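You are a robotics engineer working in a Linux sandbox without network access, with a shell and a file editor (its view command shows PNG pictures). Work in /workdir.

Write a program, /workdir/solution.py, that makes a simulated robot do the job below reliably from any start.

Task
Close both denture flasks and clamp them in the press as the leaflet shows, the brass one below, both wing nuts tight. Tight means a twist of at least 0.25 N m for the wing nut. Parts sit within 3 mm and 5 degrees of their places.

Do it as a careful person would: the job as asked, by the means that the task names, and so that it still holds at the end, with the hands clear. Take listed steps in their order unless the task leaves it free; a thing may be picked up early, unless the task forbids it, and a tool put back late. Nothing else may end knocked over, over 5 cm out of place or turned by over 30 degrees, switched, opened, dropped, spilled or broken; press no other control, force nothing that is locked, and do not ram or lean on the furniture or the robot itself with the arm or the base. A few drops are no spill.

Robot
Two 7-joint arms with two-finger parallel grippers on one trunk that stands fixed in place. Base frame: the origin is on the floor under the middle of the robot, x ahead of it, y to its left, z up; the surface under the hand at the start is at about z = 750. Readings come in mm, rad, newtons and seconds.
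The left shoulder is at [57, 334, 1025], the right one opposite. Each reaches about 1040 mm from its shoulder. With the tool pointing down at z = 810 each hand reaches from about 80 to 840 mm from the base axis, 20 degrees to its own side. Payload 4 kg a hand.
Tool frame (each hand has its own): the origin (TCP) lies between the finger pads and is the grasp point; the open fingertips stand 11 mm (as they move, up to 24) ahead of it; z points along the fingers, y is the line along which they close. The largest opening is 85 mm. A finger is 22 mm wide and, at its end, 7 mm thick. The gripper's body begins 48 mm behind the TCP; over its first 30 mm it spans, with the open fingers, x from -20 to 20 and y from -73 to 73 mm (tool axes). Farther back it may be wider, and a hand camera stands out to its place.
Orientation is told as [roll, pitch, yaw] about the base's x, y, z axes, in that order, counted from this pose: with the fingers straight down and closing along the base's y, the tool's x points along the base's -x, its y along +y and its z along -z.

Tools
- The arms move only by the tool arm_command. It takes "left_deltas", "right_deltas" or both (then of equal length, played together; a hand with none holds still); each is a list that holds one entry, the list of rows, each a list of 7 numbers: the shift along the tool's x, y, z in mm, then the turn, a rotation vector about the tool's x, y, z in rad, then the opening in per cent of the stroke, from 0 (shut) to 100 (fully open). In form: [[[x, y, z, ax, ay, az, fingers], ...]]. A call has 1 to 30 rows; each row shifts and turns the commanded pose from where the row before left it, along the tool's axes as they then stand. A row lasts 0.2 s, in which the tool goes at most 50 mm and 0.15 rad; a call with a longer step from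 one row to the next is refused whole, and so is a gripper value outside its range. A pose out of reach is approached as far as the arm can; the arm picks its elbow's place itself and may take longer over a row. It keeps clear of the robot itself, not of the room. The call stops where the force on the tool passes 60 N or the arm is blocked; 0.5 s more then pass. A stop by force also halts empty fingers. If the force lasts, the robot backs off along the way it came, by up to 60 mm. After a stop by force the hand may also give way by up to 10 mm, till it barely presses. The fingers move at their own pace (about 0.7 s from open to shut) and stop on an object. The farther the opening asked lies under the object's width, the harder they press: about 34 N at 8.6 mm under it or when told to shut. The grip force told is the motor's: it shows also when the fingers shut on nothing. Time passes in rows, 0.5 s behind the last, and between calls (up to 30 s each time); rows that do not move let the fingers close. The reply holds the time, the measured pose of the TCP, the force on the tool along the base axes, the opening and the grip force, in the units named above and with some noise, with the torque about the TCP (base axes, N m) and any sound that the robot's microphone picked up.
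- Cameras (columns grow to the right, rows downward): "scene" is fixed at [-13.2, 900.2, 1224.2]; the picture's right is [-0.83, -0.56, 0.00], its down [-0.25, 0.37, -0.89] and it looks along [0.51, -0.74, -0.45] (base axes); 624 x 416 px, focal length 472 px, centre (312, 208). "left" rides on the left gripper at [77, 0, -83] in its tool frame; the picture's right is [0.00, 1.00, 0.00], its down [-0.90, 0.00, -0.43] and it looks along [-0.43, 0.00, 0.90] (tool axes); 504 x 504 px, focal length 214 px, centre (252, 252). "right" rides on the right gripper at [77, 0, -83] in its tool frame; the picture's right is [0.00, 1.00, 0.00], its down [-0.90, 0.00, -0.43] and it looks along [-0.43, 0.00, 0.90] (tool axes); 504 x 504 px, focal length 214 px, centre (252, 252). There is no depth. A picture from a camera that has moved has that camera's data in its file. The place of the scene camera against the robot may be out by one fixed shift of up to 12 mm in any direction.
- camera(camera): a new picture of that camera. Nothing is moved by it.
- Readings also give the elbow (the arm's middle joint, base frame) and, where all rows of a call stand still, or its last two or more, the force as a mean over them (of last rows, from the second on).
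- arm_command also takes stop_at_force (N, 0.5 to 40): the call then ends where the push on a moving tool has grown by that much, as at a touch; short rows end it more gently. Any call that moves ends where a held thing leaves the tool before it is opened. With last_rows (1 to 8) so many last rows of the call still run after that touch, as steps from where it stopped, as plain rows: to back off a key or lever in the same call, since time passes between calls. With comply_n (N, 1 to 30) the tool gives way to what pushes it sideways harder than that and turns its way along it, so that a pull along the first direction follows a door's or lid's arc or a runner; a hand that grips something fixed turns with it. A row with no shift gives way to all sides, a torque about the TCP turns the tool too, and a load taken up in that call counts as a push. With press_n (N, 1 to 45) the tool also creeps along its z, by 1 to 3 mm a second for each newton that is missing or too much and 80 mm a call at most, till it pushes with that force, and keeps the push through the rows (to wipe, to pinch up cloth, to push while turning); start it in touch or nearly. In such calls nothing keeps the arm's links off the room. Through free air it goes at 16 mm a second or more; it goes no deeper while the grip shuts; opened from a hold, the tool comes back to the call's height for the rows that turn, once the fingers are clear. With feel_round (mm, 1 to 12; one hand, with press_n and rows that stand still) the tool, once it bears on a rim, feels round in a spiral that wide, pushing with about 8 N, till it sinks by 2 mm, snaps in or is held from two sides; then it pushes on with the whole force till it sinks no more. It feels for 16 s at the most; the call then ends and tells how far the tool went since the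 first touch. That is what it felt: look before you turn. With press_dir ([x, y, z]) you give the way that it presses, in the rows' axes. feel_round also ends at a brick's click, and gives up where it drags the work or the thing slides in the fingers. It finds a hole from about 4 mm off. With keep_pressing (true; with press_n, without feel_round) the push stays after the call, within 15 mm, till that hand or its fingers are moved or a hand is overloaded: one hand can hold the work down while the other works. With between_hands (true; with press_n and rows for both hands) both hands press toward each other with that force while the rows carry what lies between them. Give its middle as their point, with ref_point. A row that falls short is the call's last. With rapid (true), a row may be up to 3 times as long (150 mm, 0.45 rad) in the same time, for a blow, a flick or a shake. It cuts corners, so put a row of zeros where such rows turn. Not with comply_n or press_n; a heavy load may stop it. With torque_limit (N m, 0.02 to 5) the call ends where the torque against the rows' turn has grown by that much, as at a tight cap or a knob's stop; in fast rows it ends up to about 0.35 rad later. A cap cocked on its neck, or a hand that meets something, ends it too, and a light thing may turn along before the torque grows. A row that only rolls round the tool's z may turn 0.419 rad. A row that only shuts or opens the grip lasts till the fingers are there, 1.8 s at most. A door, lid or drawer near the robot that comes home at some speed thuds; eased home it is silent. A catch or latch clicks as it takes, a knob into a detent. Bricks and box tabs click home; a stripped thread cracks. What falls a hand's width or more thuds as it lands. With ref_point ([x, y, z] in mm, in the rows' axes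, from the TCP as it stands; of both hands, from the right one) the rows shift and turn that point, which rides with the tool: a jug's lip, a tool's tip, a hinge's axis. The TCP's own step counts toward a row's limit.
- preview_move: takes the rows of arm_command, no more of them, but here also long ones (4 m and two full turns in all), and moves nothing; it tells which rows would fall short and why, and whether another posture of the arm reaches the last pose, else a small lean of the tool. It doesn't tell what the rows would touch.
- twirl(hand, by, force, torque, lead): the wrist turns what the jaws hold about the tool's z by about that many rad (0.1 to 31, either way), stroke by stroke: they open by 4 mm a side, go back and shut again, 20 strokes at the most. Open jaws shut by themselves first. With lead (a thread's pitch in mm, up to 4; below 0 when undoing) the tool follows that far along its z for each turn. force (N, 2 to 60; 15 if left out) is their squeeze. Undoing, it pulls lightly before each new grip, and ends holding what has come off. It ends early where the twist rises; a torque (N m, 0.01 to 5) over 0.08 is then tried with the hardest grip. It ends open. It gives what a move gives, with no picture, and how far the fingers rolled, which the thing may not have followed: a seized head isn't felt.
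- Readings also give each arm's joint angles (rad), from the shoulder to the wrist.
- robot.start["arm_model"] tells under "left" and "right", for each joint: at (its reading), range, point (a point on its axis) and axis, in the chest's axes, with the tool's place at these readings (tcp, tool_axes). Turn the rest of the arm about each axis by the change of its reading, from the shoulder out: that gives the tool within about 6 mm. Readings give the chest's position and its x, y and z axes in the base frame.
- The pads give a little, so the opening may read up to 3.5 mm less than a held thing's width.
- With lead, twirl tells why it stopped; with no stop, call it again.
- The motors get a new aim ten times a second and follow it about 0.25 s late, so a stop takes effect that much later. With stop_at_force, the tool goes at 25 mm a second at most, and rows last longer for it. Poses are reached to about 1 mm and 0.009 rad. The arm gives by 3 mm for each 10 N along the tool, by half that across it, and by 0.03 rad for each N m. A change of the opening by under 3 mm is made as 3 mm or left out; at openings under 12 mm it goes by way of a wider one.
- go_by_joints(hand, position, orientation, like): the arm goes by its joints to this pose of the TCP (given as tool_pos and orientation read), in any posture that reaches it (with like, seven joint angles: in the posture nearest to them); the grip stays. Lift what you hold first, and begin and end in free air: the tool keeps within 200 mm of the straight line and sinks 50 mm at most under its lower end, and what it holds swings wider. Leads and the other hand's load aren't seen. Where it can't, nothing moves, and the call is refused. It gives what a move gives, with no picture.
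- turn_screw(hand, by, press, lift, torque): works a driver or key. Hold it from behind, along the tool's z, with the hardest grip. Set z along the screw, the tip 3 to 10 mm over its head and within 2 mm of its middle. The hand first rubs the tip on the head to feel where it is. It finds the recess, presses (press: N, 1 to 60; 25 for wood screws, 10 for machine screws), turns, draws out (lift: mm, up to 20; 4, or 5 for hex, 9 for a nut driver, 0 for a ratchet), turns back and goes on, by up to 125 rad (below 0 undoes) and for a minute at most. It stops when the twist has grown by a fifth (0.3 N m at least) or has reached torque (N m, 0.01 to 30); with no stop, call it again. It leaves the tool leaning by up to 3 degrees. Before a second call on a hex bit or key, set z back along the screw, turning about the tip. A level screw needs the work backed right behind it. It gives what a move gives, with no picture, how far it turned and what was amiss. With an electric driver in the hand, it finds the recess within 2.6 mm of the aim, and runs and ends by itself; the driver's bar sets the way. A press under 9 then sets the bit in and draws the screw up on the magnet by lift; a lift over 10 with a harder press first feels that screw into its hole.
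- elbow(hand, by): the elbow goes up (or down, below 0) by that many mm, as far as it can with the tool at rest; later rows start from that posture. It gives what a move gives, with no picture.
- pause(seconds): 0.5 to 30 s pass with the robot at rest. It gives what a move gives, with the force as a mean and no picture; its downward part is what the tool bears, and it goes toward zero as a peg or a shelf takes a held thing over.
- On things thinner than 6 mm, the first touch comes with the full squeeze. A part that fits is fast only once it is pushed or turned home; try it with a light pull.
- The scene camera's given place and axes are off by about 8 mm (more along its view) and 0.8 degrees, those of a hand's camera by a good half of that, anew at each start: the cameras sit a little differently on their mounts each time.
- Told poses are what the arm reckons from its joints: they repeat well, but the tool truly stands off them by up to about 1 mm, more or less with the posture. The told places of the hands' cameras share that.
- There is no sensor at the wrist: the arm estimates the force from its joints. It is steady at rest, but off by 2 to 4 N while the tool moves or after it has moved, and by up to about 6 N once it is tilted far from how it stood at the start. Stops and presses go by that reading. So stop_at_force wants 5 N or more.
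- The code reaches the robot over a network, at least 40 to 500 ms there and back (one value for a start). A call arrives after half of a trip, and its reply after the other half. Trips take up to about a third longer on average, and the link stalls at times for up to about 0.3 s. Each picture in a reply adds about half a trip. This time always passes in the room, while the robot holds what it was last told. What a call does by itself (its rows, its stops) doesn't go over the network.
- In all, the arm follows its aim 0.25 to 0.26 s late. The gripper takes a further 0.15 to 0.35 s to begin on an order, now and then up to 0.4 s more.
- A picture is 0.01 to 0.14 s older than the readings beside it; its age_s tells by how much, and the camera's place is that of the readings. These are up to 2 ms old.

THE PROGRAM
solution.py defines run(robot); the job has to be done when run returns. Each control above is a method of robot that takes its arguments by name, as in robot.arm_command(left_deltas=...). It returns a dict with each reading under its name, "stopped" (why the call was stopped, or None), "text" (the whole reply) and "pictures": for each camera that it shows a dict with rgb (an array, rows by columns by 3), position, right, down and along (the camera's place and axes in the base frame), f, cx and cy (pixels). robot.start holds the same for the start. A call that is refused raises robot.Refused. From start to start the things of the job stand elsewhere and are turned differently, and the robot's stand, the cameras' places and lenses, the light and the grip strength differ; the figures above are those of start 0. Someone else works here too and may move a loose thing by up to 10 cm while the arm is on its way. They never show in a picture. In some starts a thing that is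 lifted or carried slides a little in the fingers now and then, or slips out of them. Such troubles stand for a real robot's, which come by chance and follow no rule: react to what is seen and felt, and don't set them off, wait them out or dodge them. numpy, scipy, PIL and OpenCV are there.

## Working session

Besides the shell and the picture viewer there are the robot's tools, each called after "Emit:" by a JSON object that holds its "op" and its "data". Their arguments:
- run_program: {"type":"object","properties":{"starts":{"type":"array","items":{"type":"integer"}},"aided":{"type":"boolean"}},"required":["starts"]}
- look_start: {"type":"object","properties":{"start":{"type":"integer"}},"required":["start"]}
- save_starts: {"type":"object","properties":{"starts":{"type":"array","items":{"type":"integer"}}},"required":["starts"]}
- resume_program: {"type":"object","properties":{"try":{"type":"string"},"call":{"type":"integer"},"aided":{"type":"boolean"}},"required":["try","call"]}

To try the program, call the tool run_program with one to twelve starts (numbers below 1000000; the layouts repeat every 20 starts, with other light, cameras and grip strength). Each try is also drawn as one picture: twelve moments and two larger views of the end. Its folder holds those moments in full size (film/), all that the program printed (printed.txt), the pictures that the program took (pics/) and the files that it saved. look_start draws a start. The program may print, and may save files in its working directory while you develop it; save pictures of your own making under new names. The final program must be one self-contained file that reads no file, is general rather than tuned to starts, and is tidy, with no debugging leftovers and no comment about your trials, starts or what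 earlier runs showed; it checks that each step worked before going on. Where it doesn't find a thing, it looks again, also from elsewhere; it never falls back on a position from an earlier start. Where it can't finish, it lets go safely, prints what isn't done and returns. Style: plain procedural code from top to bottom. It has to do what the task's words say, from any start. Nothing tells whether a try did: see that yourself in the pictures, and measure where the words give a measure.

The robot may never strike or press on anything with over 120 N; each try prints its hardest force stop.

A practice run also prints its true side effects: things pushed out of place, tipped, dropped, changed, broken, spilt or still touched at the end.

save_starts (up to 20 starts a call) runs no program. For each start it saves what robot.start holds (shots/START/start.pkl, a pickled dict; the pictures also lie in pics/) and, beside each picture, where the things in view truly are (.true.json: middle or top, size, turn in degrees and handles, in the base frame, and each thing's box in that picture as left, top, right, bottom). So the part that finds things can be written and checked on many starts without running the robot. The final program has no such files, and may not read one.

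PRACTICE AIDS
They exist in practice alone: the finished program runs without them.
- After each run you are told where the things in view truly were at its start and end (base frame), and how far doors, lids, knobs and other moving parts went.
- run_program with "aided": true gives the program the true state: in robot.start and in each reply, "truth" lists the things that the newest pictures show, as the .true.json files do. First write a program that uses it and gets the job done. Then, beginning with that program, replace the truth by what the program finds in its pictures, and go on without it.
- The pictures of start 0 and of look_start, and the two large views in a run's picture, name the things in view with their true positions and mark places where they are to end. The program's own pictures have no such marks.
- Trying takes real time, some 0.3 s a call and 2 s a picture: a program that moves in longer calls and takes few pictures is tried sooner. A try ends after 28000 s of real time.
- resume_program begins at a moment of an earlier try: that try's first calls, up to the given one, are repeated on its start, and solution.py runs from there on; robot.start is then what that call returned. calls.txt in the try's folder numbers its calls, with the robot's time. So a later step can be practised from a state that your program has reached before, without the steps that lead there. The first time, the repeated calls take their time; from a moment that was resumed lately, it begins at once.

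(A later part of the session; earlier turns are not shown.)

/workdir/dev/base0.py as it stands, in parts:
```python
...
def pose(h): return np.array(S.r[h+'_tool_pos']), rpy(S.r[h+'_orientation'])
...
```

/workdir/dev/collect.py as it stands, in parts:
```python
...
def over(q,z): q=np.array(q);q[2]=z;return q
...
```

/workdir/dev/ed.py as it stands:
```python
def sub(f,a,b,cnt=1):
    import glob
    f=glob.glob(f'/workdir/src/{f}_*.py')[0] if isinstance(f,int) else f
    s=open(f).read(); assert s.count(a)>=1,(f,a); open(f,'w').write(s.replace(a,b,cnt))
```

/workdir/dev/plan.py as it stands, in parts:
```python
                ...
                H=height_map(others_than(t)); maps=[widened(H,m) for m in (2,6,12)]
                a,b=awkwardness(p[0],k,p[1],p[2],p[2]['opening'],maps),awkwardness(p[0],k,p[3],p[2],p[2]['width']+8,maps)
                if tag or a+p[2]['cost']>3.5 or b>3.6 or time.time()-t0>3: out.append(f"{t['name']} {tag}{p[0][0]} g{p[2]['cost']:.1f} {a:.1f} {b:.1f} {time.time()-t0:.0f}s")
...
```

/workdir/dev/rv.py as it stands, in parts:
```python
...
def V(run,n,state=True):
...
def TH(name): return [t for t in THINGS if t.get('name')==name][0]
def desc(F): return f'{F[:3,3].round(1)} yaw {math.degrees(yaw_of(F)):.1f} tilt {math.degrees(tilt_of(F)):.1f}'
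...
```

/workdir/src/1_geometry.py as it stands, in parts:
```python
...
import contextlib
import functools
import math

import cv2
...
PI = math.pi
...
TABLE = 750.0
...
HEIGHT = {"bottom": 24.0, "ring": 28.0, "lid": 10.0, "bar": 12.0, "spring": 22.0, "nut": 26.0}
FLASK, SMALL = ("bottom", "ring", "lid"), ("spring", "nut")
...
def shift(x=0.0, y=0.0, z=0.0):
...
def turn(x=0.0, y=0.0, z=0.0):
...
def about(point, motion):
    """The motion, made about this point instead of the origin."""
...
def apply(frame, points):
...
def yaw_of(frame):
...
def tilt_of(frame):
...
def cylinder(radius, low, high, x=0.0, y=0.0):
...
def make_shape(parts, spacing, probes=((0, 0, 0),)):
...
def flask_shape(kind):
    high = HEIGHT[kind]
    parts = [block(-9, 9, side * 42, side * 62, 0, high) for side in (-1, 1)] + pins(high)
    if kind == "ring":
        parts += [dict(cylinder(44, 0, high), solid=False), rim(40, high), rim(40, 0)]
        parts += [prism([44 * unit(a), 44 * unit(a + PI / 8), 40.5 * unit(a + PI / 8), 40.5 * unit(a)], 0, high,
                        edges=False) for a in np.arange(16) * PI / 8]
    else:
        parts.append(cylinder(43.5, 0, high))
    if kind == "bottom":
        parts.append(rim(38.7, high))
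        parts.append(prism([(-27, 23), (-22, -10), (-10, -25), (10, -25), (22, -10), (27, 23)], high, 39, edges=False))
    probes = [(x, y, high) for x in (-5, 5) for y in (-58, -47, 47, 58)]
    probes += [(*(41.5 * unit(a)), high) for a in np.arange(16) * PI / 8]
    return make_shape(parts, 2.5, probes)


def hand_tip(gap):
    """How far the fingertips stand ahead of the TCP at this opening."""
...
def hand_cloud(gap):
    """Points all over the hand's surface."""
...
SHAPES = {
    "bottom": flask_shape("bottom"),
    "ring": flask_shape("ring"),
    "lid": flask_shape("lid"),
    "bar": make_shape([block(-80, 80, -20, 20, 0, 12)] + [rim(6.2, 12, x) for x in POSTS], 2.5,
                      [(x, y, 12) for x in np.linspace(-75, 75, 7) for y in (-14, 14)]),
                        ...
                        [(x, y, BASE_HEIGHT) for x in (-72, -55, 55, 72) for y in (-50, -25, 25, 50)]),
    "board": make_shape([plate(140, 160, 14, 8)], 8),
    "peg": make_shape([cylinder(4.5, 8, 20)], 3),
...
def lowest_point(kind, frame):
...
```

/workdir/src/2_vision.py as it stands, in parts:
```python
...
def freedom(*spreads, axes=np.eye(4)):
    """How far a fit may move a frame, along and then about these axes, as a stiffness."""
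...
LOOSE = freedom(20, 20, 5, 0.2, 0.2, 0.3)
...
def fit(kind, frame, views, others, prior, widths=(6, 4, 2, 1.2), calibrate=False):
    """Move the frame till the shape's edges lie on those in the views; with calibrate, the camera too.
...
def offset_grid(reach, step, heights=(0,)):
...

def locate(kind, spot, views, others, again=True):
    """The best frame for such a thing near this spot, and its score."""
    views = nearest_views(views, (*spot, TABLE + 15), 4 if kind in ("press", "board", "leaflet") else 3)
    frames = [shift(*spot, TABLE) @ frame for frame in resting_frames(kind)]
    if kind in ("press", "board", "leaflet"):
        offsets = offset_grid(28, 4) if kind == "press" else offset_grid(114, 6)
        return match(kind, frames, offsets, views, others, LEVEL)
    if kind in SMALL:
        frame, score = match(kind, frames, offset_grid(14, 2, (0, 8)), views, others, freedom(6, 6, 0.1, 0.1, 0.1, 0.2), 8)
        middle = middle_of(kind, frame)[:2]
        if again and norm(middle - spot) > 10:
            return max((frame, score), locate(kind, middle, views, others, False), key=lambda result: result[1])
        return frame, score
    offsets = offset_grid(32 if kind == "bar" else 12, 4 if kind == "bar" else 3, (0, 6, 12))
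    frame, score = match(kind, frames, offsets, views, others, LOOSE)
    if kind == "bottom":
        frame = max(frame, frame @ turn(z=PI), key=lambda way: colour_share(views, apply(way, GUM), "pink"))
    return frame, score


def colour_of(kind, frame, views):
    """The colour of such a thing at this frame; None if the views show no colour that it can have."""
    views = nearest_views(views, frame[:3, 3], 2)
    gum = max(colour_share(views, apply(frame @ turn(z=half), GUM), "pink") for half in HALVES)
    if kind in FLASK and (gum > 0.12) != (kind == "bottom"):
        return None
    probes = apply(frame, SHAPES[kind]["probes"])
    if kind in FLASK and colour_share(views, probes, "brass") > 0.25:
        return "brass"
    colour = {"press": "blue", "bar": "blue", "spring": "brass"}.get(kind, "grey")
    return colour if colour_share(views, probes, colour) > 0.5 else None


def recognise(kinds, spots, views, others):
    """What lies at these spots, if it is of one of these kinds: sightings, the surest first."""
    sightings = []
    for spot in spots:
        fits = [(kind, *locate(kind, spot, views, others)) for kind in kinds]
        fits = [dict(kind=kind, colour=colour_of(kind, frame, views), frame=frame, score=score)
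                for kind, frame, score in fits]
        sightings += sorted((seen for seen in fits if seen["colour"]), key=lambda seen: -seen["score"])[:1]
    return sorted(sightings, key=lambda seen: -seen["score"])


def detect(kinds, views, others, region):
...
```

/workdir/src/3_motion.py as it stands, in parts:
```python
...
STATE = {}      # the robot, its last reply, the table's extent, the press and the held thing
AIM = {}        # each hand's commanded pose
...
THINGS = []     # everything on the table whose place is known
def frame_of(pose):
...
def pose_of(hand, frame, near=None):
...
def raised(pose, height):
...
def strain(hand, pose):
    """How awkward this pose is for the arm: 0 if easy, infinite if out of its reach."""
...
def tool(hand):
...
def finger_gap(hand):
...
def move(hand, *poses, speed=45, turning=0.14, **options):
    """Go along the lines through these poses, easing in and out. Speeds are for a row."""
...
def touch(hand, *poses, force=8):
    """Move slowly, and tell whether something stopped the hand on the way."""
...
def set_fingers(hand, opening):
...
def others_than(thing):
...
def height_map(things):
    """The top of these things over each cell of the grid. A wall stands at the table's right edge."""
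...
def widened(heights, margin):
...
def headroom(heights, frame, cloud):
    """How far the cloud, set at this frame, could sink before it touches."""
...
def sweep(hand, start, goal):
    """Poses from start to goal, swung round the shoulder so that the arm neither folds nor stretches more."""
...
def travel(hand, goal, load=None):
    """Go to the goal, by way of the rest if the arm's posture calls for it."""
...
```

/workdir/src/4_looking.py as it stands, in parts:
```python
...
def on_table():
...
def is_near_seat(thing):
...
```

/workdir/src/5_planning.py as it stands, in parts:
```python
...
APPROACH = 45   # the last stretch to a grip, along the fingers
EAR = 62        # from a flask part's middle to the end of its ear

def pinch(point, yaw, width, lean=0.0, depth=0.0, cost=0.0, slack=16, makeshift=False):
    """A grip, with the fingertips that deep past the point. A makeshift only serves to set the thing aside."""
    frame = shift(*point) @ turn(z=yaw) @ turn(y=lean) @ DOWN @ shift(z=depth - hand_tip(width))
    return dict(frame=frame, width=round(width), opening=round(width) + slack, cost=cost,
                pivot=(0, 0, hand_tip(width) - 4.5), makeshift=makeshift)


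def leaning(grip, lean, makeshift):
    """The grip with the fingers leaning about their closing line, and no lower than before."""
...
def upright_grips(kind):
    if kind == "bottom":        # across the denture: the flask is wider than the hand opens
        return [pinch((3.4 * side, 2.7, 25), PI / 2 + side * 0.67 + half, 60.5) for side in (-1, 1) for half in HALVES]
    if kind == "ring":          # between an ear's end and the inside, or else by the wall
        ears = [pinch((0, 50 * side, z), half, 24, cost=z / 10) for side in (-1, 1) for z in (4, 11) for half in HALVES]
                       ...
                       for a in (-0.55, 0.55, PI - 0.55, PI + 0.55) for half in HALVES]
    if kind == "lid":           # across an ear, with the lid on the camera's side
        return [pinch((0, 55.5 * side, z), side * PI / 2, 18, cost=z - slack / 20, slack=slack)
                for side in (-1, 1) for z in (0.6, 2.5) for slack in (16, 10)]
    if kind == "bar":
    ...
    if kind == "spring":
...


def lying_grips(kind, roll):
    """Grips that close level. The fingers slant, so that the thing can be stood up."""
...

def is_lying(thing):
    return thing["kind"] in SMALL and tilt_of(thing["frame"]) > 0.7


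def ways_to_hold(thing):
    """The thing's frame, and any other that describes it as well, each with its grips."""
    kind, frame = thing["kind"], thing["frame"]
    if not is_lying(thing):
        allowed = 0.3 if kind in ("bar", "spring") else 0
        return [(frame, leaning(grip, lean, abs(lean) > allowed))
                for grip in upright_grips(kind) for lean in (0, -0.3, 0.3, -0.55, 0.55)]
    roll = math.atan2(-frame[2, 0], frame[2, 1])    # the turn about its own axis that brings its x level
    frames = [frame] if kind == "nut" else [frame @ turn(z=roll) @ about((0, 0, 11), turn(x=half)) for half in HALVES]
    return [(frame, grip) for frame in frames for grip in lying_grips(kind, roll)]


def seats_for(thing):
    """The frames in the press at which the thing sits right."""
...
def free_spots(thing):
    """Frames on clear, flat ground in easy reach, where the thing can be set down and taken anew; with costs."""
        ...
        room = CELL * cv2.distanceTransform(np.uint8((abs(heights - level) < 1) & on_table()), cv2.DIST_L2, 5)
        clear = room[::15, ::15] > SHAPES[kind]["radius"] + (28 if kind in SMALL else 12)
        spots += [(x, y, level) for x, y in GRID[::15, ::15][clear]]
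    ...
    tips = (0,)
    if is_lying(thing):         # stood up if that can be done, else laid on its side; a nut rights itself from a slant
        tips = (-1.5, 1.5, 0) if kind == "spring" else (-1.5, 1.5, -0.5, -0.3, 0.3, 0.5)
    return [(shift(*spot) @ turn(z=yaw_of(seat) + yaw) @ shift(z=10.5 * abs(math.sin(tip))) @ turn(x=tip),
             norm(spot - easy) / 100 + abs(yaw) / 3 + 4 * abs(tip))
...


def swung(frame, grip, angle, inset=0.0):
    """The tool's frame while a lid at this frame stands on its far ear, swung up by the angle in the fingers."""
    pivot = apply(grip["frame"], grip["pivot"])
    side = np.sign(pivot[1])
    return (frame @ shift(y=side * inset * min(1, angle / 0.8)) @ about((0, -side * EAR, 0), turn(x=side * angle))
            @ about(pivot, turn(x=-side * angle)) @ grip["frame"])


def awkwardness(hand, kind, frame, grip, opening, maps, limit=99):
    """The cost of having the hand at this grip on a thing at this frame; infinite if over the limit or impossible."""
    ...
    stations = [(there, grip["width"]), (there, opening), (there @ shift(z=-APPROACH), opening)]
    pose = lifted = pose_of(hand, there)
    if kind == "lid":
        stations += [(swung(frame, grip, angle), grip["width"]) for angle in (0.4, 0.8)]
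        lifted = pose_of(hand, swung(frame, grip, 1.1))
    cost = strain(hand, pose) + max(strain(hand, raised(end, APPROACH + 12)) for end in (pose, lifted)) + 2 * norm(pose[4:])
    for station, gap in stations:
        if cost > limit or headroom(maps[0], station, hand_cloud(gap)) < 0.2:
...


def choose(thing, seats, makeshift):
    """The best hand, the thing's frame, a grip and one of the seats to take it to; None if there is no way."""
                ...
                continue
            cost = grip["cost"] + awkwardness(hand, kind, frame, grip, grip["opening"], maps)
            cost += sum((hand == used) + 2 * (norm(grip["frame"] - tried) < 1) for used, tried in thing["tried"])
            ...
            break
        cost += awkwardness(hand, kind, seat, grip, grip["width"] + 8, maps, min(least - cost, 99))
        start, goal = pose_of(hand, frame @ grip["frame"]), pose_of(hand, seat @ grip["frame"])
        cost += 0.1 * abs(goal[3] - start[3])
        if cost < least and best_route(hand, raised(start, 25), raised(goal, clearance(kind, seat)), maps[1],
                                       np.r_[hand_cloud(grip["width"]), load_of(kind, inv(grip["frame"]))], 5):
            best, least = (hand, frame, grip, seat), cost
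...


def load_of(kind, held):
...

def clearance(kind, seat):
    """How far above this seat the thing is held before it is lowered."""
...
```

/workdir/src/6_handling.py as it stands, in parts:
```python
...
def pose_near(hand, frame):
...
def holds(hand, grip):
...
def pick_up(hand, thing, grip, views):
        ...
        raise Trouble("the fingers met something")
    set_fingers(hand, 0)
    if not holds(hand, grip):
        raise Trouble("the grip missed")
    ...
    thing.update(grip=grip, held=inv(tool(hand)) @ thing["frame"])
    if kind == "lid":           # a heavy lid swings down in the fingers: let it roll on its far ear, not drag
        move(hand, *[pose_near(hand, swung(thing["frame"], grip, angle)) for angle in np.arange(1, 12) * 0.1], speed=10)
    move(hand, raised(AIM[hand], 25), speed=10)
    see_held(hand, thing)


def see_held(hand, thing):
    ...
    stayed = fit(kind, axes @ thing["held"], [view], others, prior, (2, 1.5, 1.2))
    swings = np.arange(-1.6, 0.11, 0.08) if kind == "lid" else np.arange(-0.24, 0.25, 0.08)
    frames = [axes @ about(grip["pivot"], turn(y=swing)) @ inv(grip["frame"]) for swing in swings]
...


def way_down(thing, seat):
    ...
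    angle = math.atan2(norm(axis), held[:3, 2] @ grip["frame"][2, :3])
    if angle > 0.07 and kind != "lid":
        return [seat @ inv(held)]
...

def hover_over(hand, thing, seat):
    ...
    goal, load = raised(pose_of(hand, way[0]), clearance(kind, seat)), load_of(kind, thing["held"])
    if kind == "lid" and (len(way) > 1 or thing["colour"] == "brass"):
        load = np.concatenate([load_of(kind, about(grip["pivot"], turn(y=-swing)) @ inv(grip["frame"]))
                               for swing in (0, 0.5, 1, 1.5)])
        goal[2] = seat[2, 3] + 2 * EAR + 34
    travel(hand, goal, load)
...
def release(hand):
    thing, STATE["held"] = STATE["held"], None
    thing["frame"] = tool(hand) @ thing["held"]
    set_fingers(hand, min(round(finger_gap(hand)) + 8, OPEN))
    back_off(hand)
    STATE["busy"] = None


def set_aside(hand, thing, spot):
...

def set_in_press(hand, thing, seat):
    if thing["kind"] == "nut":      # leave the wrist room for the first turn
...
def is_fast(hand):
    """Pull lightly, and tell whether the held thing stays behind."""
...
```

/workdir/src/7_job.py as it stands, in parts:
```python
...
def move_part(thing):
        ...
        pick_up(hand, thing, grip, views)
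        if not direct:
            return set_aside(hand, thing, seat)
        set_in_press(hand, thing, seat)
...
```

```bash
cd /workdir; cp -r src /tmp/src_038; python3 - <<'E'
exec(open('dev/ed.py').read())
sub(1,'''    "board": make''','''    "pins": make_shape([cylinder(2.9, 0, 0, 0, y) for y in (-53, 53)], 0.8),
    "holes": make_shape([cylinder(5.1, 0, 0, 0, y) for y in (-53, 53)], 0.8),
    "board": make''')
open('src/1_geometry.py','a').write('''

def flipped(kind, frame):
    """The frame of a flask part with the same outline, but the other way up."""
    return frame @ about((0, 0, HEIGHT[kind] / 2), turn(y=PI))


def is_upside_down(kind, frame):
    return kind in FLASK and frame[2, 2] < 0
''')
sub(2,'''def locate(''','''def shows_holes(kind, frame, views, others):
    """Whether a flask part's ears show their holes instead of their pins."""
    top, prior = frame @ shift(z=HEIGHT[kind]), freedom(0.3, 0.3, 0.3, 0.001, 0.001, 0.005)
    holes, pins = (fit(marks, top, views, others, prior, (1.2,))[1] for marks in ("holes", "pins"))
    return holes > pins + 0.15


def locate(''')
sub(2,'''    if kind == "bottom":
        frame = max(frame,''','''    if kind in FLASK and shows_holes(kind, frame, views, others):
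        return fit(kind, flipped(kind, frame), views, others, LOOSE)
    if kind == "bottom":
        frame = max(frame,''')
sub(2,'''    if kind in FLASK and (gum > 0.12) != (kind == "bottom"):
        return None
    probes = apply(frame, SHAPES[kind]["probes"])''','''    if is_upside_down(kind, frame):
        frame = flipped(kind, frame)
    elif kind in FLASK and (gum > 0.12) != (kind == "bottom"):
        return None
    probes = apply(frame, SHAPES[kind]["probes"])''')
sub(2,'''        fits = [dict(kind=kind, colour=colour_of(kind, frame, views), frame=frame, score=score)
                for kind, frame, score in fits]
        sightings += sorted((seen for seen in fits if seen["colour"]), key=lambda seen: -seen["score"])[:1]''',
'''        fits = [dict(kind=kind, colour=colour_of(kind, frame, views), frame=frame, score=score,
                     doubt=0.12 * (kind == "bottom" and is_upside_down(kind, frame)))     # a ring's outline fits it too
                for kind, frame, score in fits]
        sightings += sorted((seen for seen in fits if seen["colour"]), key=lambda seen: seen["doubt"] - seen["score"])[:1]''')
E
cat > /tmp/a.py <<'E'
exec(open('/workdir/dev/rv.py').read())
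_sh=shows_holes
def shows_holes(kind, frame, views, others):
    top, prior = frame @ shift(z=HEIGHT[kind]), freedom(0.3, 0.3, 0.3, 0.001, 0.001, 0.005)
    h,p=(fit(marks, top, views, others, prior, (1.2,))[1] for marks in ("holes", "pins")); HP.append(round(float(h-p),2))
    return _sh(kind,frame,views,others)
for r,rng in (('038_start50',range(45,52)),('038_start50',range(54,61)),('038_start50',range(63,70)),('038_start50',(39,40)),('038_start53',range(1,14)),('037_start44',range(1,14)),('038_start57',range(1,14))):
    vs=[V(r,n) for n in rng]; HP=[]
    if 1 in rng: V(r,14)
    oth=[t for t in THINGS if t['frame'] is not None and (t.get('done') is not False)]
    S=detect(FLASK,vs,oth,on_table())
    print(r,HP); print('   ',[(s['kind'],s['colour'],s['frame'][:2,3].round().tolist(),round(math.degrees(tilt_of(s['frame']))),round(float(s['score']),2)) for s in S])
E
python3 /tmp/a.py
```

```text
038_start50 [-0.26, -0.27, -0.23, 0.05, 0.03, -0.09, 0.23, 0.26, 0.25]
    [('ring', 'grey', [492.0, -155.0], 0, 0.82), ('lid', 'grey', [545.0, -365.0], 2, 0.77), ('lid', 'grey', [388.0, -63.0], 169, 0.69)]
038_start50 [-0.19, -0.34, -0.32, 0.06, 0.04, -0.21, 0.12, 0.12, 0.1]
    [('ring', 'grey', [492.0, -155.0], 0, 0.82), ('lid', 'grey', [546.0, -365.0], 2, 0.68), ('lid', 'grey', [389.0, -64.0], 10, 0.62)]
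038_start50 [-0.16, -0.34, -0.23, -0.13, 0.06, -0.15, 0.08, 0.06, 0.08]
    [('ring', 'grey', [492.0, -155.0], 0, 0.83), ('lid', 'grey', [544.0, -365.0], 2, 0.82), ('lid', 'grey', [387.0, -65.0], 13, 0.61)]
038_start50 [-0.07, 0.24, 0.53, 0.0, 0.04, -0.03, 0.08, 0.46, 0.03, 0.0, 0.14, 0.04, 0.01, 0.07, -0.02, -0.01, -0.01, -0.03, 0.04, 0.04, 0.11]
    [('lid', 'grey', [388.0, -65.0], 169, 0.62), ('lid', 'grey', [264.0, 223.0], 20, 0.32), ('lid', 'grey', [462.0, -116.0], 12, 0.25), ('lid', 'grey', [302.0, -118.0], 16, 0.25), ('lid', 'grey', [478.0, 215.0], 10, 0.18), ('ring', 'grey', [282.0, 108.0], 169, 0.16), ('lid', 'grey', [423.0, 120.0], 8, 0.13)]
038_start53 [-0.23, -0.22, -0.21, -0.2, -0.25, -0.26, -0.19, -0.21, -0.19, -0.24, -0.28, -0.2, -0.42, -0.43, -0.43, 0.03, 0.06, -0.05]
    [('ring', 'grey', [598.0, -115.0], 0, 0.87), ('bottom', 'grey', [444.0, -122.0], 0, 0.79), ('lid', 'brass', [589.0, 276.0], 0, 0.77), ('lid', 'grey', [552.0, -350.0], 5, 0.76), ('bottom', 'brass', [463.0, 482.0], 0, 0.76), ('ring', 'brass', [658.0, 557.0], 6, 0.68)]
037_start44 [-0.17, -0.23, -0.27, -0.25, -0.34, -0.05, -0.28, 0.07, -0.21, -0.27, -0.23, -0.2, -0.35, -0.24, -0.35, -0.14, -0.08, -0.18]
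    [('lid', 'brass', [472.0, 291.0], 0, 0.76), ('lid', 'grey', [519.0, -291.0], 2, 0.75), ('bottom', 'brass', [281.0, 249.0], 10, 0.74), ('ring', 'grey', [532.0, -116.0], 0, 0.69), ('ring', 'brass', [577.0, 486.0], 5, 0.69), ('bottom', 'grey', [298.0, 9.0], 6, 0.64)]
038_start57 [-0.15, -0.31, -0.21, -0.2, -0.14, -0.12, -0.29, -0.3, -0.27, -0.17, -0.18, -0.12, 0.04, 0.05, -0.35, -0.02, 0.01, -0.08]
    [('lid', 'brass', [283.0, 181.0], 1, 0.82), ('lid', 'grey', [490.0, -303.0], 7, 0.8), ('ring', 'grey', [536.0, -111.0], 1, 0.79), ('ring', 'brass', [586.0, 491.0], 5, 0.75), ('bottom', 'grey', [276.0, -30.0], 0, 0.73), ('bottom', 'brass', [405.0, 563.0], 8, 0.66)]
```

```bash
cd /workdir; python3 - <<'E'
exec(open('dev/ed.py').read())
sub(2,'''    return holes > pins + 0.15''','''    return holes > pins + (0.03 if kind == "bottom" else 0.15)''')
sub(2,'''        fits = [dict(kind=kind, colour=colour_of(kind, frame, views), frame=frame, score=score,
                     doubt=0.12 * (kind == "bottom" and is_upside_down(kind, frame)))     # a ring's outline fits it too
                for kind, frame, score in fits]
        sightings += sorted((seen for seen in fits if seen["colour"]), key=lambda seen: seen["doubt"] - seen["score"])[:1]''',
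'''        fits = [dict(kind=kind, colour=colour_of(kind, frame, views), frame=frame, score=score)
                for kind, frame, score in fits]
        sightings += sorted((seen for seen in fits if seen["colour"]), key=doubt)[:1]''')
sub(2,'''def recognise(''','''def doubt(seen):
    """The flask parts have one outline: a kind that would have to float or be sunk to fit it is less likely."""
    kind = seen["kind"]
    return abs(apply(seen["frame"], (0, 0, HEIGHT.get(kind, 0) / 2))[2] - HEIGHT.get(kind, 0) / 2 - TABLE - 4) / 100 - seen["score"]


def recognise(''')
E
python3 /tmp/a.py | cut -c1-330; cat dev/stock.py; ls runs | awk -F_ '{print $1}' | uniq -c | awk '$1>5'
```

```text
038_start50 [-0.26, -0.27, -0.23, 0.05, 0.03, -0.09, 0.23, 0.26, 0.25]
    [('ring', 'grey', [492.0, -155.0], 0, 0.82), ('lid', 'grey', [545.0, -365.0], 2, 0.77), ('bottom', 'grey', [388.0, -63.0], 169, 0.71)]
038_start50 [-0.19, -0.34, -0.32, 0.06, 0.04, -0.21, 0.12, 0.12, 0.1]
    [('ring', 'grey', [492.0, -155.0], 0, 0.82), ('bottom', 'grey', [388.0, -63.0], 169, 0.74), ('lid', 'grey', [546.0, -365.0], 2, 0.68)]
038_start50 [-0.16, -0.34, -0.23, -0.13, 0.06, -0.15, 0.08, 0.06, 0.08]
    [('ring', 'grey', [492.0, -155.0], 0, 0.83), ('lid', 'grey', [544.0, -365.0], 2, 0.82), ('bottom', 'grey', [388.0, -63.0], 167, 0.69)]
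038_start50 [-0.07, 0.24, 0.53, 0.0, 0.04, -0.03, 0.08, 0.46, 0.03, 0.0, 0.14, 0.04, 0.01, 0.07, -0.02, -0.01, -0.01, -0.03, 0.04, 0.04, 0.11]
    [('lid', 'grey', [388.0, -65.0], 169, 0.62), ('lid', 'grey', [264.0, 223.0], 20, 0.32), ('lid', 'grey', [302.0, -118.0], 16, 0.25), ('ring', 'grey', [462.0, -109.0], 8, 0.22), ('bottom', 'grey', [280.0, 110.0], 166, 0.19), ('ring', 'grey', [457.0, 170.0], 21, 0.14), ('ring', 'grey', [424.0, 115.0], 7, 0.12)]
038_start53 [-0.23, -0.22, -0.21, -0.2, -0.25, -0.26, -0.19, -0.21, -0.19, -0.24, -0.28, -0.2, -0.42, -0.43, -0.43, 0.03, 0.06, -0.05]
    [('ring', 'grey', [598.0, -115.0], 0, 0.87), ('bottom', 'grey', [444.0, -122.0], 0, 0.79), ('lid', 'brass', [589.0, 276.0], 0, 0.77), ('lid', 'grey', [552.0, -350.0], 5, 0.76), ('bottom', 'brass', [463.0, 482.0], 0, 0.76), ('ring', 'brass', [658.0, 557.0], 6, 0.68)]
037_start44 [-0.17, -0.23, -0.27, -0.25, -0.34, -0.05, -0.28, 0.07, -0.21, -0.27, -0.23, -0.2, -0.35, -0.24, -0.35, -0.14, -0.08, -0.18]
    [('lid', 'brass', [472.0, 291.0], 0, 0.76), ('lid', 'grey', [519.0, -291.0], 2, 0.75), ('bottom', 'brass', [281.0, 249.0], 10, 0.74), ('ring', 'grey', [532.0, -116.0], 0, 0.69), ('ring', 'brass', [577.0, 486.0], 5, 0.69), ('bottom', 'grey', [298.0, 9.0], 6, 0.64)]
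038_start57 [-0.15, -0.31, -0.21, -0.2, -0.14, -0.12, -0.29, -0.3, -0.27, -0.17, -0.18, -0.12, 0.04, 0.05, -0.35, -0.02, 0.01, -0.08]
    [('lid', 'brass', [283.0, 181.0], 1, 0.82), ('lid', 'grey', [490.0, -303.0], 7, 0.8), ('ring', 'grey', [536.0, -111.0], 1, 0.79), ('ring', 'brass', [586.0, 491.0], 5, 0.75), ('bottom', 'grey', [276.0, -30.0], 0, 0.73), ('bottom', 'brass', [405.0, 563.0], 8, 0.66)]
import re,sys,glob
for d in sorted(glob.glob(f'/workdir/runs/{sys.argv[1]}*')):
    L=open(d+'/log.txt').read().split('\n'); bad=[]
    for l in L:
        if 'take_stock' in l:
            for p in l.split('take_stock')[1].split(';'):
                m=re.search(r'err\[(.*?)\](?: y(-?\d+))? t(\d+)/(\d+)',p)
                if not m or max(abs(float(x)) for x in m[1].split())>3 or abs(int(m[2] or 0))>4 or abs(int(m[3])-int(m[4]))>5: bad.append(p.strip()[:60])
        elif 'find_press' in l: s=re.search(r's0\.\d+',l)[0]
        elif re.search(r'\] (board|leaflet)',l):
            m=re.search(r'(board|leaflet) \[(.*?)\] (-?\d+)',l)
            if max(abs(float(x)) for x in m[2].split())>4: bad.append(l)
        elif l: bad.append(l[:100])
    print(d[-7:],s,bad)
      8 008
     10 025
      6 035
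      6 037
      7 038
```

```bash
cd /workdir; python3 - <<'E'
exec(open('dev/ed.py').read())
sub(2,'''    offsets = offset_grid(32 if kind == "bar" else 12, 4 if kind == "bar" else 3, (0, 6, 12))
''','''    heights = (0, 6, 12, 20) if kind == "bottom" else (0, 6, 12)
    offsets = offset_grid(32, 4, heights) if kind == "bar" else offset_grid(12, 3, heights)
''')
sub(5,'''                pivot=(0, 0, hand_tip(width) - 4.5), makeshift=makeshift)
''','''                pivot=(0, 0, hand_tip(width) - 4.5), makeshift=makeshift, shut=0, by_ear=False, lean=0, after=None)


def ear_pinch(side, z, half=0.0, **details):
    """A grip across a flask part's ear, in which it can swing. The part is on the camera's side, unless half is pi."""
    return dict(pinch((0, 55.5 * side, z), side * PI / 2 + half, 18, **details), by_ear=True)
''')
sub(5,'''    if kind == "lid":           # across an ear, with the lid on the camera's side
        return [pinch((0, 55.5 * side, z), side * PI / 2, 18, cost=z - slack / 20, slack=slack)
                for side in (-1, 1) for z in (0.6, 2.5) for slack in (16, 10)]''','''    if kind == "lid":
        return [ear_pinch(side, z, cost=z - slack / 20, slack=slack) for side in (-1, 1) for z in (0.6, 2.5) for slack in (16, 10)]''')
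sub(5,'''def is_lying(''','''def endwise_grips(kind, frame):
    """Grips on a lying thing's two ends, which serve to get it out of a corner."""
    point = np.r_[apply(frame, (0, 0, 9))[:2], lowest_point(kind, frame) + 2]
    grips = [leaning(pinch(point, math.atan2(-frame[0, 2], frame[1, 2]) + half, 21, cost=8, slack=22), lean, True)
             for half in HALVES for lean in LEANS]
    return [dict(grip, frame=inv(frame) @ grip["frame"]) for grip in grips]


def turning_grips(kind):
    """Light, slanting grips on a part that lies upside down, each with the grip that it becomes once turned over."""
    grips, z = [], HEIGHT[kind] / 2 - 4.4
    for side, lean, higher in itertools.product((-1, 1), (0.8, 0.6), (0, 2)):
        grip = ear_pinch(side, z + higher, cost=higher / 4 - 15 * lean, makeshift=True)
        grips.append(dict(grip, frame=flipped(kind, np.eye(4)) @ grip["frame"] @ about(grip["pivot"], turn(y=lean)),
                          shut=14, after=dict(ear_pinch(side, z, PI), lean=-0.8)))
    return grips


def is_lying(''')
sub(1,'import functools\n','import functools\nimport itertools\n')
sub(5,'''EAR = 62 ''','''LEANS = (0, -0.3, 0.3, -0.55, 0.55)
EAR = 62 ''')
sub(5,'''    if not is_lying(thing):
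        allowed = 0.3 if kind in ("bar", "spring") else 0
        return [(frame, leaning(grip, lean, abs(lean) > allowed))
                for grip in upright_grips(kind) for lean in (0, -0.3, 0.3, -0.55, 0.55)]''','''    if is_upside_down(kind, frame):
        return [(frame, grip) for grip in turning_grips(kind)]
    if not is_lying(thing):
        allowed = 0.3 if kind in ("bar", "spring") else 0
        return [(frame, leaning(grip, lean, abs(lean) > allowed)) for grip in upright_grips(kind) for lean in LEANS]''')
sub(5,'''for grip in lying_grips(kind, roll)]''','''for grip in lying_grips(kind, roll) + endwise_grips(kind, frame)]''')
sub(5,'''(-1.5, 1.5, -0.5, -0.3, 0.3, 0.5)
    return [(shift(*spot) @ turn(z=yaw_of(seat) + yaw) @ shift(z=10.5 * abs(math.sin(tip))) @ turn(x=tip),''',
'''(-2.16, 2.16, -1.5, 1.5, -0.5, 0.5, -0.3, 0.3)
    return [(shift(*spot) @ turn(z=yaw_of(seat) + yaw) @ shift(z=-lowest_point(kind, turn(x=tip))) @ turn(x=tip),''')
sub(5,'''    """The tool's frame while a lid at this frame stands on its far ear, swung up by the angle in the fingers."""
    pivot = apply(grip["frame"], grip["pivot"])
    side = np.sign(pivot[1])
    return (frame @ shift(y=side * inset * min(1, angle / 0.8)) @ about((0, -side * EAR, 0), turn(x=side * angle))
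            @ about(pivot, turn(x=-side * angle)) @ grip["frame"])''','''    """The tool's frame while a part at this frame stands on its far ear, swung up by the angle in the fingers."""
    pivot, share = apply(grip["frame"], grip["pivot"]), min(1, angle / 0.8)
    side, up = np.sign(pivot[1]), np.sign(frame[2, 2])
    swing = turn(x=side * up * angle)
    return (frame @ shift(y=side * inset * share) @ about((0, -side * EAR, (1 - up) * pivot[2]), swing)
            @ about(pivot, inv(swing)) @ grip["frame"] @ about(grip["pivot"], turn(y=grip["lean"] * share)))''')
sub(5,'''    pose = lifted = pose_of(hand, there)
    if kind == "lid":
        stations += [(swung(frame, grip, angle), grip["width"]) for angle in (0.4, 0.8)]
        lifted = pose_of(hand, swung(frame, grip, 1.1))
    cost = strain(hand, pose) + max(strain(hand, raised(end, APPROACH + 12)) for end in (pose, lifted)) + 2 * norm(pose[4:])
''','''    pose = pose_of(hand, there)
    cost = strain(hand, pose) + strain(hand, raised(pose, APPROACH + 12)) + 2 * norm(pose[4:])
    if grip["by_ear"]:
        stations += [(swung(frame, grip, angle), grip["width"]) for angle in (0.4, 0.8)]
        cost += min(strain(hand, raised(pose_of(hand, swung(frame, grip, 1.3)), 30)), 30 if grip["lean"] else 5)
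''')
sub(5,'def awkwardness(hand, kind, frame,','def awkwardness(hand, frame,')
sub(5,'awkwardness(hand, kind, frame, grip, grip["opening"], maps)','awkwardness(hand, frame, grip, grip["opening"], maps)')
sub(5,'''        cost += awkwardness(hand, kind, seat, grip, grip["width"] + 8, maps, min(least - cost, 99))
        start, goal = pose_of(hand, frame @ grip["frame"]), pose_of(hand, seat @ grip["frame"])
''','''        last = grip["after"] or grip
        cost += awkwardness(hand, seat, last, grip["width"] + 8, maps, min(least - cost, 99))
        start, goal = pose_of(hand, frame @ grip["frame"]), pose_of(hand, seat @ last["frame"])
''')
sub(5,'''load_of(kind, inv(grip["frame"]))], 5)''','''load_of(kind, inv(last["frame"]))], 5)''')
sub(5,'''def clearance(''','''def swinging_load(kind, grip, swings):
    return np.concatenate([load_of(kind, about(grip["pivot"], turn(y=-swing)) @ inv(grip["frame"])) for swing in swings])


def clearance(''')
sub(6,'''    set_fingers(hand, 0)
    if not holds(hand, grip):''','''    set_fingers(hand, grip["shut"])
    if not holds(hand, grip):''')
sub(6,'''    if kind == "lid":           # a heavy lid swings down in the fingers: let it roll on its far ear, not drag
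        move(hand, *[pose_near(hand, swung(thing["frame"], grip, angle)) for angle in np.arange(1, 12) * 0.1], speed=10)
''','''    if grip["by_ear"]:          # a heavy part swings down in the fingers: let it roll on its far ear, not drag
        arc = [pose_near(hand, swung(thing["frame"], grip, angle)) for angle in np.arange(12) * 0.1]
        move(hand, arc[0], *[pose for pose in arc[1:] if strain(hand, raised(pose, 25)) < math.inf], speed=10)
''')
sub(6,'''if kind == "lid" else np.arange(-0.24''','''if grip["by_ear"] else np.arange(-0.24''')
sub(6,'''    if angle > 0.07 and kind != "lid":''','''    if angle > 0.07 and not grip["by_ear"]:''')
sub(6,'''    if kind == "lid" and (len(way) > 1 or thing["colour"] == "brass"):
        load = np.concatenate([load_of(kind, about(grip["pivot"], turn(y=-swing)) @ inv(grip["frame"]))
                               for swing in (0, 0.5, 1, 1.5)])
''','''    if grip["by_ear"] and (len(way) > 1 or thing["colour"] == "brass"):
        load = swinging_load(kind, grip, (0, 0.5, 1, 1.5))
''')
sub(6,'''def set_in_press(''','''def turn_over(hand, thing, spot):
    """Swing the held part down under the hand, stand it on its far ear and lay it down the other way up."""
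    grip, angles = thing["grip"]["after"], np.linspace(PI / 2, 0, 15)
    travel(hand, raised(pose_of(hand, swung(spot, grip, PI / 2)), 25), swinging_load(thing["kind"], thing["grip"], (0, 0.6, 1.2)))
    way = [pose_near(hand, swung(spot, grip, angle)) for angle in angles]
    touch(hand, raised(way[0], -12), force=6)
    move(hand, *[raised(pose, AIM[hand][2] - way[0][2]) for pose in way[1:7]], speed=4.5,
         press_n=5, press_dir=(-tool(hand)[2, :3]).tolist())
    touch(hand, *way[7:], force=15)
    thing["held"] = inv(grip["frame"])
    release(hand)
    thing["tried"].clear()


def set_in_press(''')
sub(6,'''    thing["frame"] = tool(hand) @ thing["held"]
    if not (is_near_seat(thing) and is_fast(hand)):
        spots = sorted(free_spots(thing), key=lambda spot: spot[1] + strain(hand, pose_of(hand, spot[0] @ thing["grip"]["frame"])))
        for spot, _ in spots[:3]:
''','''    grip = dict(thing["grip"], width=round(finger_gap(hand)))
    thing.update(grip=grip, frame=tool(hand) @ thing["held"])
    if not (is_near_seat(thing) and is_fast(hand)):
        poses = [(pose_of(hand, spot @ grip["frame"]), spot, cost) for spot, cost in free_spots(thing)]
        ways = [(cost + strain(hand, pose) + 2 * norm(pose[4:]), spot) for pose, spot, cost in poses if norm(pose[4:]) < 1]
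        for _, spot in sorted(ways, key=lambda way: way[0])[:3]:
''')
sub(7,'''        if not direct:
            return set_aside(hand, thing, seat)''','''        if not direct:
            return turn_over(hand, thing, seat) if grip["after"] else set_aside(hand, thing, seat)''')
sub('dev/plan.py','awkwardness(p[0],k,','awkwardness(p[0],',2)
E
cat > /tmp/a.py <<'E'
exec(open('/workdir/dev/rv.py').read())
def show(t):
    t0=time.time(); p=choose(t,seats_for(t),False); tag='direct'
    if p is None: p=choose(t,free_spots(t),True); tag='relay'
    print(t['name'],tag,p and (p[0],round(p[2]['cost'],1),pose_of(p[0],p[1]@p[2]['frame']),pose_of(p[0],p[3]@(p[2]['after'] or p[2])['frame']),desc(p[3])),round(time.time()-t0))
V('038_start53',127); show(TH('first nut'))
V('038_start55',84); show(TH('alloy lid'))
vs=[V('038_start50',39),V('038_start50',40)]; t=TH('alloy bottom'); t['frame'],s=locate('bottom',np.array([387,-68.]),vs,others_than(t)); print(desc(t['frame']),s); show(t)
E
python3 /tmp/a.py; cat dev/resume.py; ls runs/*/stock.pkl | wc -l; ls -d runs/*/stock.pkl | cut -c6-8 | uniq -c
```

```text
first nut relay None 3
alloy lid direct ('right', -0.2, array([ 566.15, -461.25,  775.72,   -2.13,    0.07,   -0.01]), array([530.31,  31.73, 904.92,  -3.31,  -0.  ,  -0.  ]), '[585.   22.3 880. ] yaw 80.2 tilt 0.0') 0
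[388.5 -64.4 794.2] yaw -84.8 tilt 170.0 0.670005144304651
alloy bottom relay ('right', -12.0, array([319.28, -69.61, 800.97,  -2.99,  -0.06,  -0.74]), array([ 395.48, -161.64,  789.92,   -3.17,    0.  ,    0.  ]), '[ 340. -160.  758.] yaw -91.7 tilt 0.0') 1

def _restore(robot, run, n, held=None, hand=None):
    d = _pk.load(open(f"/workdir/runs/{run}/v{n:03d}.pkl", "rb"))
    MOUNT.update(d["mount"]); TABLE_TINT.update(d["tint"]); THINGS[:] = d["things"]; AIM.update(d["aim"]); OPENING.update(d["opening"])
    for t in THINGS: t["tried"] = []; t["troubles"] = 0
    STATE.update(robot=robot, reply=robot.start, table=d["table"], press=THINGS[0], held=None, stale=False, busy=hand)
    if held: STATE["held"] = [t for t in THINGS if t.get("name") == held][0]
    _H["truth"] = d["truth"]; _H["score"] = _H["mscore"] = 0
def _st(hand, label=""):
    look(hand); r = STATE["reply"]
    ts = [(t["name"].split()[-1][:3], t["centre"], t["yaw"], t["tilt"]) for t in _H["truth"] if t["name"] in ("flask press", "pressure bar") or "nut" in t["name"] and t["centre"][2] > 850]
    _log(label, "tcp", np.array(r[hand + "_tool_pos"]), f"yaw{AIM[hand][3]:.2f}", "F", r[hand + "_wrist_force"], "Mz", r[hand + "_moment"][2], "gap", r[hand + "_finger_gap"], *ts)
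10
     10 025
```

```bash
cd /workdir; cat > /tmp/a.py <<'E'
exec(open('/workdir/dev/rv.py').read())
V('038_start53',127); t=TH('first nut'); print(desc(t['frame']),STATE['table'].ravel(), desc(STATE['press']['frame']))
heights=height_map(others_than(t)); maps=[widened(heights,m) for m in (2,6,12)]
for hand in ('left',):
  for frame,grip in ways_to_hold(t):
    if grip['cost']>=8 or grip['cost']==-5.5:
      th=frame@grip['frame']; p=pose_of(hand,th)
      print(hand,p.round(1),round(grip['cost'],1),round(awkwardness(hand,frame,grip,grip['opening'],maps),1),round(strain(hand,p),1),[round(headroom(maps[0],F,hand_cloud(g))) for F,g in ((th,grip['width']),(th,grip['opening']),(th@shift(z=-45),grip['opening']))])
print(len(free_spots(t)), free_spots(t)[0][0][:3,3])
E
python3 /tmp/a.py
```

```text
[474.5  67.5 761.1] yaw 41.4 tilt 92.4 [ 342. -498.  992.  726.] [591.6  85.1 750. ] yaw -87.4 tilt 0.0
left [488.   51.9 746.    2.3   2.1   1.8] -5.5 inf inf [-422, -422, -420]
left [486.   54.2 745.    2.3   2.2   1.9] -5.5 inf inf [-476, -476, -523]
left [483.4  57.1 744.6   2.3  -2.4  -2. ] -5.5 inf inf [-336, -336, -381]
left [479.9  61.3 745.7   2.3  -2.1  -1.8] -5.5 inf 0.5 [-328, -328, -370]
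left [478.5  62.9 746.7   2.3  -2.   -1.7] -5.5 inf 0.0 [-312, -312, -351]
left [488.8  51.  774.4   2.3   0.4   0.3] -5.5 inf 0.0 [-102, -120, -71]
left [486.8  53.2 775.6   2.3   0.2   0.2] -5.5 inf 0.0 [-99, -94, -53]
left [484.3  56.1 776.4   2.3   0.    0. ] -5.5 inf 0.0 [-96, -93, -46]
left [480.7  60.3 775.8   2.3  -0.2  -0.2] -5.5 inf 0.0 [-86, -86, 49]
left [479.2  62.  774.9   2.3  -0.3  -0.3] -5.5 3.7 0.0 [1, 4, 45]
left [488.8  51.  774.4  -0.9   0.4   0.3] -5.5 inf inf [-102, -120, -71]
left [486.8  53.2 775.6  -0.9   0.2   0.2] -5.5 inf inf [-99, -94, -53]
left [484.3  56.1 776.4  -0.9   0.    0. ] -5.5 inf inf [-96, -93, -46]
left [480.7  60.3 775.8  -0.9  -0.2  -0.2] -5.5 inf inf [-86, -86, 49]
left [479.2  62.  774.9  -0.9  -0.3  -0.3] -5.5 inf inf [1, 4, 45]
left [488.   51.9 746.   -0.9   2.1   1.8] -5.5 inf inf [-422, -422, -420]
left [486.   54.2 745.   -0.9   2.2   1.9] -5.5 inf inf [-476, -476, -523]
left [483.4  57.1 744.6  -0.9  -2.4  -2. ] -5.5 inf inf [-336, -336, -381]
left [479.9  61.3 745.7  -0.9  -2.1  -1.8] -5.5 inf inf [-328, -328, -370]
left [478.5  62.9 746.7  -0.9  -2.   -1.7] -5.5 inf inf [-312, -312, -351]
left [480.4  60.7 776.2   3.9   0.    0. ] 8 inf 0.0 [-34, -34, 11]
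left [485.8  65.3 778.4   3.9  -0.2   0.2] 10.1 inf 0.0 [-76, -76, -51]
left [475.   56.  778.4   3.9   0.2  -0.2] 10.1 inf 0.2 [-9, -9, 47]
left [490.   68.9 778.4   3.9  -0.4   0.4] 11.9 inf 0.0 [-127, -127, -79]
left [470.8  52.4 778.4   3.9   0.4  -0.4] 11.9 1.9 0.4 [2, 4, 42]
left [480.4  60.7 776.2   0.7   0.    0. ] 8 inf 0.0 [-34, -34, 11]
left [475.   56.  778.4   0.7   0.2  -0.2] 10.1 0.6 0.0 [2, 4, 47]
left [485.8  65.3 778.4   0.7  -0.2   0.2] 10.1 inf 0.0 [-52, -52, -51]
left [470.8  52.4 778.4   0.7   0.4  -0.4] 11.9 1.1 0.0 [2, 4, 42]
left [490.   68.9 778.4   0.7  -0.4   0.4] 11.9 inf 0.0 [-90, -90, -76]
512 [430.    80.   766.51]
```

```bash
cd /workdir; cat > /tmp/a.py <<'E'
exec(open('/workdir/dev/rv.py').read())
V('038_start53',127); t=TH('first nut'); kind='nut'
heights=height_map(others_than(t)); maps=[widened(heights,m) for m in (2,6,12)]
S=free_spots(t); print({tuple(s[0][:2,3]) for s in S})
hand='left'
for frame,grip in ways_to_hold(t):
    if awkwardness(hand,frame,grip,grip['opening'],maps)<99:
        r=[(round(awkwardness(hand,s,grip,grip['width']+8,maps),1),round(tilt_of(s),2),round(headroom(maps[0],s@grip['frame'],hand_cloud(grip['width'])),1)) for s,c in S[:64]]
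        print(grip['cost'],grip['width'],sorted(r)[:3], max((x[2],x[1]) for x in r))
E
python3 /tmp/a.py | sed 's/np.float..//g'
```

```text
{((430.0), (80.0)), ((430.0), (20.0)), ((460.0), (80.0)), ((430.0), (50.0)), ((460.0), (50.0)), ((430.0), (110.0)), ((460.0), (20.0)), ((460.0), (110.0))}
-4 48 [(inf, 0.3, (-397.8)), (inf, 0.3, (-394.1)), (inf, 0.3, (-264.9))] ((-2.9), 2.16)
-5.5 48 [(inf, 0.3, (-396.7)), (inf, 0.3, (-393.1)), (inf, 0.3, (-263.8))] ((-4.3), 2.16)
11.850000000000001 21 [(inf, 0.3, (-267.7)), (inf, 0.3, (-266.5)), (inf, 0.3, (-201.8))] ((-1.2), 1.5)
10.1 21 [(inf, 0.3, (-255.9)), (inf, 0.3, (-248.5)), (inf, 0.3, (-240.2))] ((-1.5), 1.5)
11.850000000000001 21 [(inf, 0.3, (-245.1)), (inf, 0.3, (-245.0)), (inf, 0.3, (-204.9))] ((-1.2), 1.5)
```

```bash
cd /workdir; python3 - <<'E'
exec(open('dev/ed.py').read())
sub(5,'''(28 if kind in SMALL else 12)''','''(40 if kind in SMALL else 12)''')
sub(5,'''        tips = (-1.5, 1.5, 0) if kind == "spring" else (-2.16, 2.16, -1.5, 1.5, -0.5, 0.5, -0.3, 0.3)''',
'''        slants = {0, tilt_of(thing["frame"])} if kind == "spring" else {0.3, 0.5, 1.5, tilt_of(thing["frame"])}
        tips = {side * slant for slant in slants for side in (-1, 1)}''')
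sub(5,'''else laid on its side; a nut rights itself from a slant''','''else laid down; a nut rights itself from a slant''')
E
cat > /tmp/a.py <<'E'
exec(open('/workdir/dev/rv.py').read())
def show(t):
    t0=time.time(); p=choose(t,seats_for(t),False); tag='direct'
    if p is None: p=choose(t,free_spots(t),True); tag='relay'
    print(t['name'],tag,p and (p[0],round(p[2]['cost'],1),pose_of(p[0],p[1]@p[2]['frame']),pose_of(p[0],p[3]@(p[2]['after'] or p[2])['frame']),desc(p[3])),round(time.time()-t0))
    return p
V('038_start53',127); t=TH('first nut'); p=show(t); t['frame']=p[3]; p=show(t)
E
python3 /tmp/a.py; grep -n "camera" runs/038_start50/calls.txt | sed -n '38,41p'; grep -n "camera" runs/038_start53/calls.txt | sed -n '124,126p'
```

```text
first nut relay None 3
112:112 276.7 s camera
119:119 295.6 s camera
121:121 300.0 s camera
123:123 309.1 s camera
379:379 904.4 s camera
382:382 910.0 s camera
384:384 914.0 s cameraTraceback (most recent call last):
  File "/tmp/a.py", line 7, in <module>
    V('038_start53',127); t=TH('first nut'); p=show(t); t['frame']=p[3]; p=show(t)
                                                                   ~^^^
TypeError: 'NoneType' object is not subscriptable
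```

```bash
cd /workdir; cat > /tmp/b.py <<'E'
exec(open('/workdir/dev/rv.py').read())
V('038_start53',127); t=TH('first nut'); kind='nut'
heights=height_map(others_than(t)); maps=[widened(heights,m) for m in (2,6,12)]
S=free_spots(t); print({tuple(s[0][:2,3].tolist()) for s in S}, lowest_point('nut',t['frame']), t['frame'])
hand='left'
for frame,grip in ways_to_hold(t):
    if awkwardness(hand,frame,grip,grip['opening'],maps)<99:
        r=[(round(awkwardness(hand,s,grip,grip['width']+8,maps),1),round(tilt_of(s),2),round(headroom(maps[0],s@grip['frame'],hand_cloud(grip['width'])),1)) for s,c in S[:64]]
        print(grip['cost'],grip['width'],sorted(r)[:3], max((x[2],x[1]) for x in r))
        s=min(S[:64],key=lambda s:awkwardness(hand,s[0],grip,grip['width']+8,maps))[0]
        start, goal = pose_of(hand, frame @ grip["frame"]), pose_of(hand, s @ grip["frame"]); print(start,goal)
        cloud=np.r_[hand_cloud(grip["width"]), load_of(kind, inv(grip["frame"]))]
        print([round(headroom(maps[1],frame_of(p),cloud)) for p in sweep(hand,raised(start,25),raised(goal,28))],[round(strain(hand,p),1) for p in sweep(hand,raised(start,25),raised(goal,28))])
E
python3 /tmp/b.py | sed 's/np.float..//g'
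```

```text
{(430.0, 80.0), (430.0, 20.0), (460.0, 80.0), (430.0, 50.0), (460.0, 50.0), (430.0, 110.0), (460.0, 20.0), (460.0, 110.0)} 750.0027985744949 [[  0.72   0.22   0.65 474.51]
 [  0.64   0.14  -0.76  67.48]
 [ -0.26   0.96  -0.04 761.08]
 [  0.     0.     0.     1.  ]]
-4 48 [(inf, 0.3, (-397.8)), (inf, 0.3, (-394.1)), (inf, 0.3, (-264.9))] ((-4.6), 1.5)
[478.83  62.47 776.27   2.28  -0.33  -0.29] [422.17  65.46 754.4    4.41   2.14  -0.94]
[25, 24, 24, 23, 21, 19, 17, 16, 14, 12, 11, 10, 9, 8, 7, 7, 7, 6, 4, 1, -1, -2, -7, -15, -23, -41, -65, -88, -111, -134, -155, -175, -194, -212, -229] [0.0, 0.0, 0.0, 0.0, 0.0, 0.0, 0.0, 0.0, 0.0, 0.0, 0.0, 0.0, 0.0, 0.0, 0.0, 0.0, 0.0, 0.0, (0.1), (0.2), (0.3), (0.4), (0.5), (0.6), (0.7), (0.8), (0.8), (0.9), (1.0), (1.3), (1.6), (2.0), (2.3), inf, inf]
-5.5 48 [(inf, 0.3, (-396.7)), (inf, 0.3, (-393.1)), (inf, 0.3, (-263.8))] ((-5.8), 1.5)
[479.25  61.99 774.91   2.28  -0.33  -0.29] [422.6   66.45 755.44   4.41   2.14  -0.94]
[-61, 24, 23, 21, 20, 18, 17, 15, 13, 12, 10, 9, 8, 8, 7, 7, 7, 6, 4, 1, -1, -2, -7, -14, -23, -40, -64, -88, -111, -133, -154, -174, -193, -211, -228] [0.0, 0.0, 0.0, 0.0, 0.0, 0.0, 0.0, 0.0, 0.0, 0.0, 0.0, 0.0, 0.0, 0.0, 0.0, 0.0, 0.0, 0.0, (0.1), (0.2), (0.3), (0.4), (0.5), (0.6), (0.7), (0.8), (0.8), (0.9), (1.0), (1.3), (1.6), (1.9), (2.2), inf, inf]
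11.850000000000001 21 [(inf, 0.3, (-267.7)), (inf, 0.3, (-266.5)), (inf, 0.3, (-201.8))] ((-0.2), 1.61)
[470.8   52.4  778.4    3.85   0.36  -0.42] [431.9   57.13 756.92   0.35   1.8    0.19]
[25, 24, 24, 22, 21, 19, 17, 16, 14, 13, 11, 10, 9, 8, 7, 6, 6, 6, 6, 6, -1, -9, -16, -22, -28, -33, -38, -43, -47, -51, -53, -55, -59, -64, -68, -72, -75, -77, -88, -101] [(0.4), (0.3), (0.2), (0.0), 0.0, 0.0, 0.0, 0.0, 0.0, 0.0, 0.0, 0.0, 0.0, 0.0, 0.0, 0.0, 0.0, 0.0, 0.0, 0.0, 0.0, 0.0, (0.2), (0.5), (0.8), (1.0), (1.3), (1.5), (1.7), inf, inf, inf, inf, inf, inf, inf, inf, inf, inf, inf]
10.1 21 [(inf, 0.3, (-255.9)), (inf, 0.3, (-248.5)), (inf, 0.3, (-240.2))] ((-0.5), 1.61)
[474.97  56.   778.39   0.71   0.2   -0.23] [427.06  59.72 756.5    3.17   1.84  -0.28]
[25, 25, 24, 24, 24, 24, 23, 22, 21, 21, 20, 19, 18, 15, 10, 6, 2, -2, -4, -7, -14, -19, -24, -29, -32, -36, -41, -59, -77, -94, -112] [0.0, 0.0, 0.0, 0.0, 0.0, 0.0, 0.0, 0.0, 0.0, 0.0, 0.0, 0.0, 0.0, 0.0, 0.0, 0.0, 0.0, 0.0, 0.0, 0.0, 0.0, (0.1), (0.4), (0.6), (0.9), (1.1), (1.3), (1.6), (1.7), inf, inf]
11.850000000000001 21 [(inf, 0.3, (-245.1)), (inf, 0.3, (-245.0)), (inf, 0.3, (-204.9))] ((-0.2), 1.61)
[470.8   52.4  778.4    0.71   0.36  -0.42] [431.9   57.13 756.92   3.49   1.8    0.19]
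[25, 25, 24, 24, 24, 24, 23, 23, 22, 21, 21, 20, 18, 14, 10, 6, 3, 0, -2, -4, -6, -11, -15, -19, -22, -25, -27, -30, -38, -54, -70, -86, -101] [0.0, 0.0, 0.0, 0.0, 0.0, 0.0, 0.0, 0.0, 0.0, 0.0, 0.0, 0.0, 0.0, 0.0, 0.0, 0.0, 0.0, 0.0, (0.2), (0.5), (0.9), (1.2), (1.5), (1.8), inf, inf, inf, inf, inf, inf, inf, inf, inf]
```

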